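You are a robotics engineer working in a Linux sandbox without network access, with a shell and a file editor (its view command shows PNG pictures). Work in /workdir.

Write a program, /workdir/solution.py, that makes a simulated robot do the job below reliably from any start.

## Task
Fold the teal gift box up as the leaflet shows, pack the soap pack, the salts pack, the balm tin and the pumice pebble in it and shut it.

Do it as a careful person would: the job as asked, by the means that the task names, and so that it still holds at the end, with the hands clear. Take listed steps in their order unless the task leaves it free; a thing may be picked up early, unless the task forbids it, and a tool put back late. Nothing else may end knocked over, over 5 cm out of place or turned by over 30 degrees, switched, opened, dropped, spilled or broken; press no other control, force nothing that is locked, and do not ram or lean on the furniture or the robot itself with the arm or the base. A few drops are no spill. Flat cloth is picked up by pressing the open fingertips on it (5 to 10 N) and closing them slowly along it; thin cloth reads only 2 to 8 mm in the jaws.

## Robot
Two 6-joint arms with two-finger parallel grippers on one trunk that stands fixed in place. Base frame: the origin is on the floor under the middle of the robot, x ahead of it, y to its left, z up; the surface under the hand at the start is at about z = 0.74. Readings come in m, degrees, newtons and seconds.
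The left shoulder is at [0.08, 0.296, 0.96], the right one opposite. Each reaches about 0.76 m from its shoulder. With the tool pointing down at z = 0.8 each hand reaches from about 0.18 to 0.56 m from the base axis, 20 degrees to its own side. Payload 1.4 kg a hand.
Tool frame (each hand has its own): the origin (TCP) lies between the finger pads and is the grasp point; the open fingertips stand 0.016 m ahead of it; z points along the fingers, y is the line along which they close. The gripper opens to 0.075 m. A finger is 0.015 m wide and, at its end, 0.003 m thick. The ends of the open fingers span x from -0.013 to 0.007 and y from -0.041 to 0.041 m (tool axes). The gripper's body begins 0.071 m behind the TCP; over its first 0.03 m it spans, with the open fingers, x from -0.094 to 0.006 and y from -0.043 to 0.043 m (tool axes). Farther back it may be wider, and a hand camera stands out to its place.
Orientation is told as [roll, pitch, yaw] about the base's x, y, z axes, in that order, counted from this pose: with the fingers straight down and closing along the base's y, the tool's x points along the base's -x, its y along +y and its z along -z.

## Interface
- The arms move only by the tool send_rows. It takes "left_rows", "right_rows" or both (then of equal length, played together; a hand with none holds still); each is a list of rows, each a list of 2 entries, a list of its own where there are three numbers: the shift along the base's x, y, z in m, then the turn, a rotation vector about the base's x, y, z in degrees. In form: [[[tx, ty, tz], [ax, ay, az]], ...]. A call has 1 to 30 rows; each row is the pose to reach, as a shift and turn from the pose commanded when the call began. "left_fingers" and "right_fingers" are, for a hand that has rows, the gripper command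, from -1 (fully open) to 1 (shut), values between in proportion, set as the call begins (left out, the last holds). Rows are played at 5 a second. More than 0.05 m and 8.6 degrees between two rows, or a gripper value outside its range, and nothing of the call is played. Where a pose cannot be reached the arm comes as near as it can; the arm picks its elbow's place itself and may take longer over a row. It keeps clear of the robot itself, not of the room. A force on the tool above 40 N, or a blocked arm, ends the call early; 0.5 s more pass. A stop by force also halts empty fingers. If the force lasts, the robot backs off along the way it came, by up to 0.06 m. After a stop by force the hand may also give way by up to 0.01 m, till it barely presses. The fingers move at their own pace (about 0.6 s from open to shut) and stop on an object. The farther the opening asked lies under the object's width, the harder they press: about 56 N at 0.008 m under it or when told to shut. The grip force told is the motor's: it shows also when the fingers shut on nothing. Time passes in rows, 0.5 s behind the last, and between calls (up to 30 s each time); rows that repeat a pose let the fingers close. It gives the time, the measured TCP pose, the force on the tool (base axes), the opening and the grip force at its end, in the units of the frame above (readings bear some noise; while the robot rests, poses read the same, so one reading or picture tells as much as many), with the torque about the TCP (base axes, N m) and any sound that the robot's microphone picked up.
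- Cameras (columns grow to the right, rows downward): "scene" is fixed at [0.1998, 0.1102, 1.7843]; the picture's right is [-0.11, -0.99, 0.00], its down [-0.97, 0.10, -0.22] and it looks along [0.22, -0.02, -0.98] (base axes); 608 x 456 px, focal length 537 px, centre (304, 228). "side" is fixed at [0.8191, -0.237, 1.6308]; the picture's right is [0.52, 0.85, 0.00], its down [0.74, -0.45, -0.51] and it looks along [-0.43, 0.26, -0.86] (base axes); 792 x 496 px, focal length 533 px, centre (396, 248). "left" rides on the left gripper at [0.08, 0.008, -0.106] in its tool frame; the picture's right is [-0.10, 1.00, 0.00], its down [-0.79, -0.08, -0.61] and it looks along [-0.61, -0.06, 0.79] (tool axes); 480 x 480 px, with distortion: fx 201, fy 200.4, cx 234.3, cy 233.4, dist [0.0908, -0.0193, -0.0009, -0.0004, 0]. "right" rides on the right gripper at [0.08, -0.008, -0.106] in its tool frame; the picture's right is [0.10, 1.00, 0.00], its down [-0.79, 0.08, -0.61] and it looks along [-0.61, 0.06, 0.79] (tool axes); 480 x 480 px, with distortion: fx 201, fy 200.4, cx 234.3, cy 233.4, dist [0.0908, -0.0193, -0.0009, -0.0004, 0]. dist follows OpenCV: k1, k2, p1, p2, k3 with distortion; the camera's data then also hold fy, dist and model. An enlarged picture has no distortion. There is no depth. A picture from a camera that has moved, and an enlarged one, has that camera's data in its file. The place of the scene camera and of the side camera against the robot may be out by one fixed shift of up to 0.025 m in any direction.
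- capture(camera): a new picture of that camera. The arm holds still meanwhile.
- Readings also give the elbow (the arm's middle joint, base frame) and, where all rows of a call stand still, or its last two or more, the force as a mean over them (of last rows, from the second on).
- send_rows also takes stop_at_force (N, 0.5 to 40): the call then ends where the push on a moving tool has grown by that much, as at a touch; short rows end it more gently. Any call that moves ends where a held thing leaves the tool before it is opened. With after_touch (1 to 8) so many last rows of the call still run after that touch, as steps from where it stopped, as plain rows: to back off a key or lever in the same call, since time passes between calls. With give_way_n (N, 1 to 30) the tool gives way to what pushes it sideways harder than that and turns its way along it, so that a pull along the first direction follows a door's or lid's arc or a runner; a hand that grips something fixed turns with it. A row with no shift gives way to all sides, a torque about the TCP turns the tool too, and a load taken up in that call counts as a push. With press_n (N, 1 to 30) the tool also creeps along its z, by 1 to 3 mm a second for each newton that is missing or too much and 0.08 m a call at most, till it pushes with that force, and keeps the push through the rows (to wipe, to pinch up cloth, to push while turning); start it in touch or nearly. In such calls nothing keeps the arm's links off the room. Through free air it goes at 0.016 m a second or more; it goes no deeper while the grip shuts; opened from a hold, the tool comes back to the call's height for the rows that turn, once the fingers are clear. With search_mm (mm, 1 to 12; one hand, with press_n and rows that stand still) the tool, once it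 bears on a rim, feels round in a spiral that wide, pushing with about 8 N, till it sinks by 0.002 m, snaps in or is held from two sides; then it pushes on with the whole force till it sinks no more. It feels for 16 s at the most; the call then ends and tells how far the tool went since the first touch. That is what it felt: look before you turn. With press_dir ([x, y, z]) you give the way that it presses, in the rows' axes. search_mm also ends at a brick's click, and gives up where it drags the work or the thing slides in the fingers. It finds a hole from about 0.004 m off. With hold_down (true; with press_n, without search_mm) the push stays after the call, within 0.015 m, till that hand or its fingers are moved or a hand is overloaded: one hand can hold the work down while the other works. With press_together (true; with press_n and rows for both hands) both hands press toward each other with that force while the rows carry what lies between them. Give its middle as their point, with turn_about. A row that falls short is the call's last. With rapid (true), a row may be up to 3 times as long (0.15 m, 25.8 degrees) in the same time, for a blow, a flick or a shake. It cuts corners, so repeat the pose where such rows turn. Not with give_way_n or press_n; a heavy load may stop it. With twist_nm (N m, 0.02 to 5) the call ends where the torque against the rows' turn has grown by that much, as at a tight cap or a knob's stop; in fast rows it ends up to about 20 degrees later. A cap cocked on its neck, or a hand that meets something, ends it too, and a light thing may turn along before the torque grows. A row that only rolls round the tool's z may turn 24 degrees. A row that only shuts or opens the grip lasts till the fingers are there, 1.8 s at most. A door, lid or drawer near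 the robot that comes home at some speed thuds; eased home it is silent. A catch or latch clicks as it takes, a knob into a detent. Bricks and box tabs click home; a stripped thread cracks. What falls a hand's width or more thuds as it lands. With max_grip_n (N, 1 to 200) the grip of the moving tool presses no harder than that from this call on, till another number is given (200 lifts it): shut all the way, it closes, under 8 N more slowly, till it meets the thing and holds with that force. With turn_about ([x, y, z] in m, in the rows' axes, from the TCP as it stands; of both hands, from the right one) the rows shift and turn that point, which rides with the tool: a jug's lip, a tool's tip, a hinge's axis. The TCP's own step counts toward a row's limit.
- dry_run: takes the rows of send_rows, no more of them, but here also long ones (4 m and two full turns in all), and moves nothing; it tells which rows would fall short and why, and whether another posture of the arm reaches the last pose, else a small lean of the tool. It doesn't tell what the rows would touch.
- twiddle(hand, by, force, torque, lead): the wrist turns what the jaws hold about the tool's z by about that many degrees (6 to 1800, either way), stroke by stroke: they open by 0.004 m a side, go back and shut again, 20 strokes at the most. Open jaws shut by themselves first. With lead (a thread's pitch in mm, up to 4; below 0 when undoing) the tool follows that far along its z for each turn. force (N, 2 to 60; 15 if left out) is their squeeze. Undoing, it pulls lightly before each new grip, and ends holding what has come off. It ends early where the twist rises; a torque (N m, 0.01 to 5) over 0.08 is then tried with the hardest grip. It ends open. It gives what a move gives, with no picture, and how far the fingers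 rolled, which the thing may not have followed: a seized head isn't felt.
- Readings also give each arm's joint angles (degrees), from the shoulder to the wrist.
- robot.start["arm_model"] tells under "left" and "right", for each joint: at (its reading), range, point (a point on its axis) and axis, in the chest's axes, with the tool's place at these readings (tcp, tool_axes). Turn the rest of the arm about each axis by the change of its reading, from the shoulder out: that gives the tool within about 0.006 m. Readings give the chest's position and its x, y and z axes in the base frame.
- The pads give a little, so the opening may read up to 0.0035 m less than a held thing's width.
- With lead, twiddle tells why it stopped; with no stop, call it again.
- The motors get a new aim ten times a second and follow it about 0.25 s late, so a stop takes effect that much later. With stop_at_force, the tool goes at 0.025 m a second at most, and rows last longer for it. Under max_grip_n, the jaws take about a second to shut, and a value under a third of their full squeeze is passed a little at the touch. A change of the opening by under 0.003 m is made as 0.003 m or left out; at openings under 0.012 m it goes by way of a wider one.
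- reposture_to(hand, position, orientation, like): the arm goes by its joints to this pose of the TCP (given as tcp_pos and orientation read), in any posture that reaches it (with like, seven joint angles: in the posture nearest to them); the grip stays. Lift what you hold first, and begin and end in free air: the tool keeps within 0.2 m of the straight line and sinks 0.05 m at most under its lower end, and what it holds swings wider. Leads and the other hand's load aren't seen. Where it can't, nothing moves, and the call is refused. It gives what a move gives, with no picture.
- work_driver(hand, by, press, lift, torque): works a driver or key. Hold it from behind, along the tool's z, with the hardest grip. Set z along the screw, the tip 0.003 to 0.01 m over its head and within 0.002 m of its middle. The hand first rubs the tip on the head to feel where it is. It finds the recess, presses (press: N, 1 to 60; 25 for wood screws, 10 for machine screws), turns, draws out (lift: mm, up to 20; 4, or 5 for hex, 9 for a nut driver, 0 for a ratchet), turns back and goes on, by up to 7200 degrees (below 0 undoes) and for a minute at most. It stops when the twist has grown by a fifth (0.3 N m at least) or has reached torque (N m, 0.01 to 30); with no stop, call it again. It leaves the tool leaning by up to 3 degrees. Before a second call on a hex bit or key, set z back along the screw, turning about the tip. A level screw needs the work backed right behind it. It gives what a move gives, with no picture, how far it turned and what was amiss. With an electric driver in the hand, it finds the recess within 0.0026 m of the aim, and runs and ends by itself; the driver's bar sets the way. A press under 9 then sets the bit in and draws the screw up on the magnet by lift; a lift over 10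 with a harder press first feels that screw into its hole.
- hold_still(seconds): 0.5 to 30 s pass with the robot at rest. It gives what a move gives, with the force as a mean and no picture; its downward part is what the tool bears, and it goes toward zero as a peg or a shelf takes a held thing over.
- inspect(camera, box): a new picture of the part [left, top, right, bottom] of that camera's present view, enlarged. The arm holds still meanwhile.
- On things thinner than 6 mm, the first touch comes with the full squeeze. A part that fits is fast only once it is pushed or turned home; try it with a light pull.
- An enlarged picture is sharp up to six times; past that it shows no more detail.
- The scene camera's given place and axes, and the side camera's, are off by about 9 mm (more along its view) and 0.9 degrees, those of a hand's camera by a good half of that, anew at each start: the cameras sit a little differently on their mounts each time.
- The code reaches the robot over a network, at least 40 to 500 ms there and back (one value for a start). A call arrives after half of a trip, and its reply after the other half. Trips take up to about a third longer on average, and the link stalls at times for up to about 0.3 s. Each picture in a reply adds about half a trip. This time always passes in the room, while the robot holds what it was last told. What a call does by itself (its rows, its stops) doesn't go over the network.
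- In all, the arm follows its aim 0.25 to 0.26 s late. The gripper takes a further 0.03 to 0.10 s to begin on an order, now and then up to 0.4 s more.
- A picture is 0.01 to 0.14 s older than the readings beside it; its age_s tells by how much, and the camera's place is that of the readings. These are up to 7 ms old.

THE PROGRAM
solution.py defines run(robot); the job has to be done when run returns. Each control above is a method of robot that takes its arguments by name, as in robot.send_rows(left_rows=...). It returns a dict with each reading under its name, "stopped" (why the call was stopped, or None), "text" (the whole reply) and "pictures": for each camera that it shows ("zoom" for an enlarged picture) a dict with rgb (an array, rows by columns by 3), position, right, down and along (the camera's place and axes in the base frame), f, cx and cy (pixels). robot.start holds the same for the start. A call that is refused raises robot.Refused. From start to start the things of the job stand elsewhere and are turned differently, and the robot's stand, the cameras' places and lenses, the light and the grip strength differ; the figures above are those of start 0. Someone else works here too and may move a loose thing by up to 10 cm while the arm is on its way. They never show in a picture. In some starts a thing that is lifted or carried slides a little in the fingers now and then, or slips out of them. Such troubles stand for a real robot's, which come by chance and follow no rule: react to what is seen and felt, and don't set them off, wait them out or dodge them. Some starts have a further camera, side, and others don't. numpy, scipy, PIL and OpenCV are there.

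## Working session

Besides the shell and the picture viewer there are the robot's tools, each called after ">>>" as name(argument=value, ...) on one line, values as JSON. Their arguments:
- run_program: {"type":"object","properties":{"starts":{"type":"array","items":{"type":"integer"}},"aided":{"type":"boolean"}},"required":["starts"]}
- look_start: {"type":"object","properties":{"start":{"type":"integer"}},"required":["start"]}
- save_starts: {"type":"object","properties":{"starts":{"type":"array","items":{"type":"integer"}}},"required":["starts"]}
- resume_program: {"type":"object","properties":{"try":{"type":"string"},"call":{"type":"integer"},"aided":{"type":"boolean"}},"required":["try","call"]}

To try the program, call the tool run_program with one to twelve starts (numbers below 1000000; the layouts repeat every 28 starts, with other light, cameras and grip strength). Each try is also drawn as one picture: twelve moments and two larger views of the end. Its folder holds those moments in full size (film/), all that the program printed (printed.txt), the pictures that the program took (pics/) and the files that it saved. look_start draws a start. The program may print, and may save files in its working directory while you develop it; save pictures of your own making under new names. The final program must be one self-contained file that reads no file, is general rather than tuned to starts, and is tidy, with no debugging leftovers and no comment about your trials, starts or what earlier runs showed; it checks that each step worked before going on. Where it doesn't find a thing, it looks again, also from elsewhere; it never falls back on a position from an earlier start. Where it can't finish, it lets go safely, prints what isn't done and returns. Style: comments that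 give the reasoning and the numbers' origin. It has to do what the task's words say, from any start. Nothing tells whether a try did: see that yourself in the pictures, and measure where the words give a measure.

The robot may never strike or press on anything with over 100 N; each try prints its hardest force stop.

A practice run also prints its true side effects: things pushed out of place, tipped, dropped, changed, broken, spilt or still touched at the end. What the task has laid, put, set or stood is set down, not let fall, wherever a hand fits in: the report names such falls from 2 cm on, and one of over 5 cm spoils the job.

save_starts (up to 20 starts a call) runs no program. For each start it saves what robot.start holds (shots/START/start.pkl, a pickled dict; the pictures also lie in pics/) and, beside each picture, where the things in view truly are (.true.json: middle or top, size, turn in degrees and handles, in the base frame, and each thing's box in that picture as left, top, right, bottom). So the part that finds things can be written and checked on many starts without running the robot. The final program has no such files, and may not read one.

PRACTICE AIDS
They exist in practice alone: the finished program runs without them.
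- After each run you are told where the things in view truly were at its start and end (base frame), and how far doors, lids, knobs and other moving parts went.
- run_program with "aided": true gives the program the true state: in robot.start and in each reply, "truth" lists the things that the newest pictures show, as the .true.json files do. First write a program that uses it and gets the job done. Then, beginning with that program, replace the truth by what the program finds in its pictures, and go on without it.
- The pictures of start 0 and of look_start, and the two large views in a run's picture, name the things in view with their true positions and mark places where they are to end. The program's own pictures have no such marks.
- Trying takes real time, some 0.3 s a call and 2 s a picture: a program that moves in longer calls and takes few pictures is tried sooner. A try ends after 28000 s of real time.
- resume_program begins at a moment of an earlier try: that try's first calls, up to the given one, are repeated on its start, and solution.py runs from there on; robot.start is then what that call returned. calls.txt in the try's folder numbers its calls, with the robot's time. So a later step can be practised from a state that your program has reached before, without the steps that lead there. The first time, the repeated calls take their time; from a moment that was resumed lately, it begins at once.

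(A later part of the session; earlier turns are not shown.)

```bash
cd /workdir; tail -8 runs/089_start43/out.txt | cut -c1-160; sed -n '1,420p' src/p2.py
```

```text
754 LOST 0.35 
   self.sight.search(self.sight.take("scene"), np.arange(-60, 61, 6))
    ~~~~~~~~~~~~~~~~~^^^^^^^^^^^^^^^^^^^^^^^^^^^^^^^^^^^^^^^^^^^^^^^^^
  File "solution.py", line 750, in search
    match = cv2.matchTemplate(votes, mask[v:v + height, u:u + width].astype(np.float32), cv2.TM_CCORR)
cv2.error: OpenCV(4.12.0) /io/opencv/modules/imgproc/src/templmatch.cpp:587: error: (-215:Assertion failed) corr.rows <= img.rows + templ.rows - 1 && corr.cols 


# --------------------------------------------------------------------------------------------- the blank

class Panel:
    """A stiff piece of the blank: its outline when flat, and the crease by which it hangs on its parent."""

    def __init__(self, parent, crease, out, outline):
        self.parent = parent
        self.crease, self.out = vec(*crease, CARD / 2), vec(*out, 0)
        self.axis = cross(self.out, EZ)  # folding up turns about this
        corners = np.array([vec(*corner, CARD / 2) for corner in outline])
        if cross(corners, np.roll(corners, -1, 0))[:, 2].sum() < 0:
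            corners = corners[::-1]
        sides = np.roll(corners, -1, 0) - corners
        self.corners, self.normals = corners, unit(cross(sides, EZ))
        self.length = ((corners - self.crease) @ self.out).max()
        # Points every 7 mm along the outline, with the way out of the panel at each.
        counts = (norm(sides) / 7).astype(int) + 1
        self.ring = np.vstack([a + d * (np.arange(n)[:, None] / n) for a, d, n in zip(corners, sides, counts)])
        self.edge = (self.ring + np.roll(self.ring, -1, 0)) / 2
        self.edge_out = np.repeat(self.normals, counts, 0)

    def covers(self, points, margin=0.0):
        return (points @ self.normals.T - (self.corners * self.normals).sum(1)).max(-1) < margin


def make_panels():
    """The blank's pattern, measured in enlarged pictures. Parents come before their children."""
    def strip(y0, x0, y1, x1):
        return [(-x0, y0), (x0, y0), (x1, y1), (-x1, y1)]

    panels = {"floor": Panel(None, (0, 0), (0, 1), strip(-91.5, 101.5, 91.5, 101.5))}
    for name, parent, y0, x0, y1, x1 in (("front wall", "floor", 91.5, 103.5, 139.5, 103.5),
                                         ("wall top", "front wall", 139.5, 99, 146.5, 99),
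                                         ("inner wall", "wall top", 146.5, 99, 191, 96),
                                         ("back wall", "floor", -91.5, 102, -139.5, 102),
                                         ("lid", "back wall", -139.5, 97, -312.6, 97),
                                         ("lid flap", "lid", -312.6, 91.3, -352.4, 79.6)):
        panels[name] = Panel(parent, (0, y0), (0, np.sign(y0)), strip(y0, x0, y1, x1))
    for end, s in (("far", 1), ("near", -1)):
        for name, parent, crease, out, outline in (
                ("side", "floor", (101.5, 0), (s, 0), [(101.5, -88.2), (149.5, -88.2), (149.5, 88.2), (101.5, 88.2)]),
                ("front ear", end + " side", (126, 88.2), (0, 1),
                 [(105, 88.2), (148, 88.2), (148, 128), (137.5, 146.8), (105, 146.8)]),
                ("back ear", end + " side", (126, -88.2), (0, -1),
                 [(105, -88.2), (148, -88.2), (148, -124), (137.5, -142.7), (105, -142.7)]),
                ("wing", "lid", (97, -240), (s, 0),
                 [(97, -145.5), (108, -149), (124, -167), (136.3, -190), (136.3, -291), (97, -305.5)])):
            panels[f"{end} {name}"] = Panel(parent, (s * crease[0], crease[1]), out, [(s * x, y) for x, y in outline])
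    for name, panel in panels.items():
        # Only cut edges show well: leave out the creases, and the stretches where the tabs stand out.
        keep = np.ones(len(panel.edge), bool)
        for other_name, other in panels.items():
            if other.parent == name or panel.parent == other_name:
                keep &= ~other.covers(panel.edge + panel.edge_out)
        keep &= (panel.edge[:, 1] < 190) | (np.abs(np.abs(panel.edge[:, 0]) - 56) > 19)
        panel.edge, panel.edge_out = panel.edge[keep], panel.edge_out[keep]
    return panels


PANELS = make_panels()
CREASES = list(PANELS)[1:]


def lineage(name):
    """The creases that move a panel."""
    return [] if name == "floor" else [name] + lineage(PANELS[name].parent)


class Box:
    """The box's place (x, y, yaw) and crease angles, as a view on a vector of numbers."""

    SIZE = 3 + len(CREASES)

    def __init__(self, numbers):
        self.numbers = numbers

    def __getitem__(self, crease):
        return self.numbers[3 + CREASES.index(crease)]

    def __setitem__(self, crease, angle):
        self.numbers[3 + CREASES.index(crease)] = angle

    @property
    def origin(self):
        return vec(*self.numbers[:2], TABLE)

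    @property
    def axes(self):
        return turn(EZ * self.numbers[2])

    def to_base(self, points):
        return points @ self.axes.T + self.origin

    def from_base(self, points):
        return (points - self.origin) @ self.axes

    def pose(self, p, axes, force=np.zeros(3), at=None, torque=np.zeros(3), pace=0.7):
        """A waypoint given in the box frame; the force acts at the point `at`, else between the fingertips."""
        torque = torque if at is None else torque + cross(at - p, force) / 1000
        return Pose(self.to_base(p), self.axes @ axes, np.r_[self.axes @ force, self.axes @ torque], pace)

    def copy(self, shape=(), place=None):
        """This box with some creases at other angles, or at another place."""
        box = Box(np.r_[self.numbers[:3] if place is None else place, self.numbers[3:]])
        for name in shape:
            box[name] = shape[name]
        return box

    def pressed(self, place=None):
        """This box as it is under a hand that works on the lid: with the lid down on the table."""
        return self.copy({"back wall": 0, "lid": 0}, place)

    def on(self, name, p, axes):
        """A pose that rides on a panel, given in the flat pattern."""
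        fold, shift = self.frames()[name]
        return Pose(fold @ p + shift, fold @ axes)

    def frames(self):
        """For each panel, the turn and shift that take its flat pattern into the base frame."""
        frames = {"floor": (self.axes, self.origin)}
        for name in CREASES:
            panel = PANELS[name]
            axes, shift = frames[panel.parent]
            fold = turn(panel.axis * self[name])
            frames[name] = axes @ fold, shift + axes @ (panel.crease - fold @ panel.crease)
        return frames

    def outlines(self, names=PANELS):
        frames = self.frames()
        return np.vstack([PANELS[name].ring[::2] @ frames[name][0].T + frames[name][1] for name in names])

    def balls(self, names=PANELS):
        """The outlines of some panels where they stand above the table."""
        points = self.outlines(names)
        points = np.vstack([points[points[:, 2] > TABLE + 8], [0, 0, 0]])  # never empty
        return np.column_stack([points, np.full(len(points), CARD)])

    def edges(self, eye, names=PANELS):
        """Points where a face that is seen from the eye ends in a cut edge: places, directions, ways out, panels."""
        frames = self.frames()
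        parts = []
        for name in names:
            panel, (axes, shift) = PANELS[name], frames[name]
            points, out = panel.edge @ axes.T + shift, panel.edge_out @ axes.T
            points = points + np.sign((eye - points) @ axes[:, 2:]) * axes[:, 2] * CARD / 2
            parts.append((points, cross(out, axes[:, 2]), out, np.full(len(points), name, object)))
        points, along, out, owner = map(np.concatenate, zip(*parts))
        seen = np.ones(len(points), bool)
        for name, (axes, shift) in frames.items():
            a, b = (points - shift) @ axes, (eye - shift) @ axes
            part = (CARD / 2 - a[:, 2]) / (b[2] - a[:, 2] + 1e-9)
            hidden = (part > 0) & (part < 1) & PANELS[name].covers(a + (b - a) * part[:, None], 1.0)
            seen &= ~hidden | (owner == name)
        return points[seen], along[seen], out[seen], owner[seen]


# ------------------------------------------------------------------------------------------------- sight

def sample(image, pixels):
    flat = pixels.reshape(-1, pixels.shape[-2], 2).astype(np.float32)
    values = cv2.remap(image, flat, None, cv2.INTER_LINEAR, borderMode=cv2.BORDER_REPLICATE)
    return values.reshape(pixels.shape[:-1] + image.shape[2:])


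class View:
    """A picture with its camera's lens and pose."""

    def __init__(self, camera, picture):
        self.camera = camera
        self.rgb = picture["rgb"].astype(np.float32)
        self.focal = vec(picture["f"], picture.get("fy") or picture["f"])
        self.centre = vec(picture["cx"], picture["cy"]) - 0.5
        self.dist = np.zeros(5) if picture.get("dist") is None else picture["dist"]
        self.eye = self.told_eye = vec(*picture["position"]) * 1000
        self.axes = self.told_axes = turn(turn_of(np.column_stack([picture[k] for k in ("right", "down", "along")])))
        red, green, blue = np.moveaxis(self.rgb, -1, 0)
        self.teal = cv2.GaussianBlur((green + blue) / 2 - red, (0, 0), 0.7)
        # Whatever the shade: +1 on the card, -1 on the wooden table, about 0 on black, grey and white.
        self.vote = np.clip(self.teal / (self.rgb.mean(-1) + 25) * 4, -1, 1)
        self.free = np.ones(self.teal.shape, np.uint8)  # pixels that no arm hides

    def project(self, points):
        local = (points - self.eye) @ self.axes
        xy = local[..., :2] / np.maximum(local[..., 2:], 1.0)
        x, y = xy[..., :1], xy[..., 1:]
        k1, k2, p1, p2 = self.dist[:4]
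        r2 = np.minimum(x * x + y * y, 3.5)  # the lens model holds only a little beyond the picture's corners
        skew = np.clip(2 * (p1 * y + p2 * x), -0.1, 0.1)
        return (xy * (1 + k1 * r2 + k2 * r2 * r2 + skew) + r2 * vec(p2, p1)) * self.focal + self.centre

    def hide(self, balls):
        """Mark what lies behind some balls, with a margin for the roughness of that model."""
        self.free[:] = 1
        rays = unit(balls[:, :3] - self.eye)
        u = unit(cross(rays, self.axes[:, 1]))
        angles = np.arange(0, 360, 30)[:, None, None]
        rings = balls[:, :3] + (balls[:, 3:] * 1.2 + 3) * (u * cos(angles) + cross(rays, u) * sin(angles))
        ahead = ((rings - self.eye) @ self.axes[:, 2]).min(0) > 5
        for ring in np.moveaxis(self.project(rings[:, ahead]), 1, 0):
            cv2.fillConvexPoly(self.free, ring.astype(np.int32), 0)

    def shows(self, pixels):
        inside = ((pixels > 5) & (pixels < vec(*self.free.shape[::-1]) - 6)).all(-1)
        return inside & (sample(self.free, pixels) > 0)

    def silhouette(self, box):
        mask = np.zeros(self.free.shape, np.uint8)
        for name, (axes, shift) in box.frames().items():
            pixels = self.project(PANELS[name].ring @ axes.T + shift)
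            cv2.fillPoly(mask, [np.clip(pixels * 8, -1e5, 1e5).astype(np.int32)], 1, shift=3)
        return mask

    def edges(self, box, names=PANELS):
        """The cut edges in this picture: points, panels, pixels and the unit step across the edge."""
        points, along, out, owner = box.edges(self.eye, names)
        pixels = self.project(points)
        across = unit((self.project(points + along) - pixels)[:, ::-1] * [1, -1])
        across *= np.sign(((self.project(points + out) - pixels) * across).sum(1))[:, None]
        shown = self.shows(pixels) if len(points) else np.zeros(0, bool)
        return points[shown], owner[shown], pixels[shown], across[shown]

    def drops(self, pixels, across, reach, wide=False):
        """How far along each step the teal ends, and how clearly (0 to 1). Wide: it must not begin again."""
        steps = np.arange(-reach - 4, reach + 4.1, 0.5)
        line = pixels[:, None] + across[:, None] * steps[:, None]
        teal, vote = sample(self.teal, line), sample(self.vote, line)
        fall = teal[:, 5:-9] - teal[:, 9:-5]
        before, here, after = fall[:, :-2], fall[:, 1:-1], fall[:, 2:]
        good = (here >= before) & (here > after) & (vote[:, 3:-13] > 0.6) & self.shows(line)[:, 8:-8]
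        if wide:
            good &= vote[:, 16:] < 0.4
        clear = np.where(good, here / np.maximum(teal[:, 3:-13], 25), 0)
        rows = np.arange(len(pixels))
        best = rows, (np.minimum(clear, 0.6) * (1 - 0.5 * np.abs(steps[8:-8]) / reach)).argmax(1)
        peak = 0.25 * (before - after)[best] / np.minimum((before - 2 * here + after)[best], -1e-6)
        return steps[8:-8][best[1]] + np.clip(peak, -0.5, 0.5), np.clip(clear[best] / 0.5, 0, 1)


class Sight:
    """Keeps one estimate of the box, of the arms' joint offsets and of the cameras' errors (a Kalman filter).

    The blank lies on a table of known height and its pattern is known, so each picture of it also calibrates
    the camera that took it, and with a hand camera the place of the fingertips against the card.
    """

    # After the box's numbers: for each camera its arm's six joint offsets, if it has one, its shift and its turn.
    PARTS = {"left": slice(17, 29), "right": slice(29, 41), "scene": slice(41, 47)}
    APEX = vec(5.0, 39.8, 0.0)  # the fingertip's corner that stands out in the hand camera's picture

    def __init__(self, robot, arms):
        self.robot, self.arms = robot, {arm.name: arm for arm in arms}
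        self.state = np.zeros(47)
        self.box = Box(self.state[:Box.SIZE])
        for arm in arms:
            arm.offset, arm.shift, _ = np.split(self.state[self.PARTS[arm.name]], [6, 9])
        hand = [1.0, 1.5, 1.5, 2.5, 2.5, 2.5, 4, 4, 4, 0.4, 0.4, 0.4]
        self.postures = {arm.name: arm.joints for arm in arms}  # at each arm's last picture
        self.cov = np.diag(vec(50, 50, 20, *[0.1] * len(CREASES), *hand, *hand, 12, 12, 15, 0.6, 0.6, 0.6) ** 2)
        self.bent = set()  # creases that have been worked on, and may creep or sag
        self.mounts = {}
        for arm in arms:
            view, pose = View(arm.name, robot.start["pictures"][arm.name]), arm.pose
            self.mounts[arm.name] = (view.eye - pose.p) @ pose.R, pose.R.T @ view.axes
        self.told_mounts = dict(self.mounts)
        self.scene = View("scene", robot.start["pictures"]["scene"])

    def take(self, camera, around=None):
        """A new picture; of the scene camera, enlarged to the given points if there are any."""
        if around is None:
            view = View(camera, self.robot.capture(camera=camera)["pictures"][camera])
        else:
            self.place(self.scene)
            pixels, size = self.scene.project(around), self.scene.free.shape[::-1]
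            corners = np.r_[np.clip(pixels.min(0) - 20, 0, vec(*size) - 40), np.clip(pixels.max(0) + 20, 40, size)]
            view = View(camera, self.robot.inspect(camera=camera, box=corners.astype(int).tolist())["pictures"]["zoom"])
        if camera in self.arms:  # the arm may have settled further since its last readings
            arm, (eye, axes) = self.arms[camera], self.told_mounts[camera]
            arm.joints = arm.solve(Pose(view.eye - view.axes @ axes.T @ eye + arm.shift, view.axes @ axes.T))
        self.place(view)
        view.hide(np.vstack([arm.present_balls() for arm in self.arms.values()]))
        return view

    def place(self, view):
        """Put a view's camera where the estimate has it. Gives the (axis, point) of each number that turns it."""
        error = self.state[self.PARTS[view.camera]]
        shifts = [(axis, None) for axis in np.eye(3)]
        if view.camera == "scene":
            view.eye, view.axes = view.told_eye + error[:3], turn(error[3:]) @ view.told_axes
            return shifts + [(axis, view.eye) for axis in np.eye(3)]
        arm, (eye, axes) = self.arms[view.camera], self.mounts[view.camera]
        pose, joint_axes, joint_points = arm.chain(arm.joints + arm.offset)
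        tool = pose.R @ turn(error[9:])
        view.eye, view.axes = pose.p + tool @ eye, tool @ axes
        return list(zip(joint_axes, joint_points)) + shifts + [(axis, pose.p) for axis in pose.R.T]

    def find_mount(self, view):
        """Find a hand camera's place on its hand from the two open fingertips, dark against table or card."""
        view.eye, view.axes = told, axes = self.told_mounts[view.camera]
        green = cv2.GaussianBlur(view.rgb[..., 1], (0, 0), 0.8)
        apexes = np.array([self.APEX, self.APEX * [1, -1, 1]])
        pixels = view.project(apexes)
        down = unit((pixels[0] - pixels[1])[::-1] * [-1, 1])
        # The tip's outline in pixels from its apex, outward and downward, traced in the pictures.
        outline = np.array([(-5.0, 12), (-4.5, 8.5), (-3.7, 5), (-2.5, 1.8), (-1, 0.2), (1, 0.2), (2.7, 2), (4.7, 5),
                            (7, 8.5), (9.5, 12)])
        normals = unit(np.gradient(outline, axis=0)[:, ::-1] * [1, -1])
        shifts = np.stack(np.meshgrid(*[np.arange(-28, 28.1, 0.33)] * 2), -1).reshape(-1, 1, 2)
        found = []
        for pixel, opposite in (pixels, pixels[::-1]):
            frame = np.array([unit(pixel - opposite), down])
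            outside, inside = (sample(green, pixel + shifts + (outline + side * normals) @ frame) for side in (1, -1))
            contrast = np.sqrt(np.maximum(outside - inside, 0)).mean(1) ** 2
            if contrast.max() < 20:
                return False
            found.append(pixel + shifts[contrast.argmax(), 0])

        def miss(eye):
            view.eye = eye
            return np.r_[(view.project(apexes) - found).ravel(), (eye - told) * 0.02]

        fit = least_squares(miss, told)
        if np.abs(fit.fun[:4]).max() > 2.5:
            return False
        self.mounts[view.camera] = fit.x, axes
        return True

    def loosen(self, shift, creases=(), by=0.0):
        """Allow for the box having slid by about so many mm, and for some creases having turned."""
        spread = np.zeros(len(self.state))
        spread[:3] = shift, shift, shift / 3
        for name in creases:
            spread[3 + CREASES.index(name)] = by
        self.cov += np.diag(spread ** 2)

    def fix(self, creases):
        """These creases are locked at a right angle from now on."""
        for name in creases:
            i = 3 + CREASES.index(name)
            self.cov[i], self.cov[:, i], self.cov[i, i], self.state[i] = 0, 0, 0.1, 90
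            self.bent.discard(name)

    def slopes(self, view, points, owner, pixels, across):
        """How many pixels each edge point moves across its edge for one unit of each number of the estimate."""
        pull = np.stack([((view.project(points + step) - pixels) * across).sum(1) for step in np.eye(3)], 1)

        def slope(axis, point):
            return pull @ axis if point is None else np.radians((pull * cross(axis, points - point)).sum(1))

        slopes = np.zeros((len(points), len(self.state)))
        slopes[:, :3] = np.column_stack([slope(EX, None), slope(EY, None), slope(EZ, self.box.origin)])
        frames = self.box.frames()
        for i, name in enumerate(CREASES):
            panel, (axes, shift) = PANELS[name], frames[name]
            carried = np.isin(owner, [other for other in PANELS if name in lineage(other)])
            slopes[:, 3 + i] = carried * slope(axes @ panel.axis, axes @ panel.crease + shift)
        slopes[:, self.PARTS[view.camera]] = -np.column_stack([slope(*screw) for screw in self.place(view)])
        return slopes, norm(pull)

    def measure(self, view, reach, names):
        """For the model's edge points in a picture: miss in pixels, clearness, slopes and pixels per mm."""
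        self.place(view)
        points, owner, pixels, across = view.edges(self.box, names)
        wide = reach > 6  # from far off, only the outer silhouette can be told from its neighbours
        if wide and len(points):
            outer = sample(view.silhouette(self.box), pixels + 6 * across) == 0
            points, owner, pixels, across = points[outer], owner[outer], pixels[outer], across[outer]
        if len(points) < 8:
            return np.zeros(0), np.zeros(0), np.zeros((0, len(self.state))), np.zeros(0)
        return *view.drops(pixels, across, reach, wide), *self.slopes(view, points, owner, pixels, across)

    def fit(self, views, prior, reaches, names=PANELS):
        """Draw the model's edges onto the pictures'. Gives the new covariance and the part of them that match."""
        known = np.linalg.inv(self.cov)
        for reach in reaches:
            miss, clear, slopes, scale = map(np.concatenate, zip(*[self.measure(view, reach, names) for view in views]))
            # Neighbouring points err alike, so each counts as no better than 1 pixel and 1 mm.
            weight = (clear > 0.3) * clear / (1 + scale ** 2 + (reach / 6) ** 2)
            step = np.zeros(len(self.state))
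            for tolerance in (reach, reach / 2, reach / 4, reach / 4):
                trust = weight / (1 + ((miss - slopes @ step) / tolerance) ** 2) ** 2
                cov = np.linalg.inv(known + slopes.T @ (slopes * trust[:, None]))
                step = cov @ (slopes.T @ (trust * miss) + known @ (prior - self.state))
            self.state += step
        for view in views:
            self.place(view)
        return cov, ((clear > 0.3) & (np.abs(miss - slopes @ step) < 1 + scale)).sum() / (len(miss) + 10)

    def agreement(self, view, box, names):
        """How well some panels lie on the picture's cut edges, and the whole silhouette on its teal."""
        points, _, pixels, across = view.edges(box, names)
        score = 0.0
        if len(points):
            miss, clear = view.drops(pixels, across, 3)
            score = (clear * (1 - (miss / 4) ** 2) - 0.35).sum()
        pixels_per_mm = view.focal[0] / norm(view.eye - box.to_base(PANELS[names[0]].crease))
        mask = view.silhouette(box) & view.free
        return score + cv2.mean(view.vote - 0.3, mask)[0] * cv2.countNonZero(mask) / (80 * pixels_per_mm ** 2)

    def update(self, views, slid=0.3, moved=()):
        """Take in pictures of one moment. `moved` holds, for each part that was worked on, the shapes to try.

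        False, and nothing changed, if the model doesn't fit.
        """
        saved = self.state.copy(), self.cov.copy()
        worked = [name for shapes in moved for name in shapes[0]]
        self.bent.update(worked, [name for name in CREASES if "ear" in name and PANELS[name].parent in worked])
        self.loosen(slid, self.bent, 2)
        self.loosen(0, worked, 8)
        for view in views:
            if view.camera in self.arms:  # an arm's errors change with its posture
                joints, errors = self.arms[view.camera].joints, np.arange(9) + self.PARTS[view.camera].start
                change = 0.2 + min(np.abs(joints - self.postures[view.camera]).max() / 40, 1)
                self.cov[errors, errors] += change * vec(*[0.25] * 6, 1.5, 1.5, 1.5) ** 2
                self.postures[view.camera] = joints
        prior = self.state.copy()
        still = [name for name in PANELS if not set(lineage(name)) & set(worked)]
        self.fit(views, prior, (40, 28, 18, 10, 5), still)
        for shapes in moved:
            names = [name for name in PANELS if set(lineage(name)) & set(shapes[0])]
```

```bash
cd /workdir; ls; wc -l src/*.py dev/*.py
```

```text
__pycache__
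b.sh
b1.sh
bak
dev
f.sh
ff.sh
geo.py
last.sh
mont.py
o.sh
p.sh
pics
runs
s.sh
shots
solution.py
src
start0
summ.py
   306 src/p1.py
   512 src/p2.py
  1120 src/p3.py
    11 dev/a1.py
     7 dev/a2.py
    16 dev/a3.py
    32 dev/a4.py
    19 dev/a5.py
    11 dev/a6.py
    11 dev/a7.py
    20 dev/a8.py
    23 dev/a9.py
    22 dev/body.py
    24 dev/c1.py
    24 dev/c2.py
    25 dev/c3.py
    17 dev/c4.py
    15 dev/c5.py
    69 dev/dbg.py
    23 dev/e1.py
    16 dev/e2.py
    20 dev/e3.py
    33 dev/e4.py
    27 dev/e5.py
    22 dev/e6.py
    17 dev/e7.py
    11 dev/e8.py
     5 dev/e9.py
    41 dev/f.py
    35 dev/flat.py
    10 dev/g1.py
    16 dev/g2.py
    10 dev/g3.py
    11 dev/i1.py
    18 dev/i2.py
    22 dev/i3.py
     9 dev/i4.py
    35 dev/kin.py
    12 dev/l1.py
    16 dev/l2.py
    60 dev/lib0.py
   101 dev/lib1.py
    31 dev/lib2.py
    23 dev/m1.py
    10 dev/m2.py
    16 dev/m3.py
    15 dev/m4.py
    16 dev/m5.py
    21 dev/m6.py
     3 dev/m7.py
     4 dev/main.py
     5 dev/o.py
    11 dev/off.py
    20 dev/r1.py
    18 dev/r2.py
    13 dev/r3.py
     9 dev/r4.py
     7 dev/rep.py
    60 dev/s1.py
    42 dev/s2.py
    12 dev/st.py
    16 dev/strokes.py
    10 dev/t1.py
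    20 dev/t2.py
    10 dev/t3.py
    40 dev/things.py
     5 dev/tr.py
    27 dev/v1.py
    18 dev/v2.py
    12 dev/w1.py
    20 dev/w2.py
  3368 total
```

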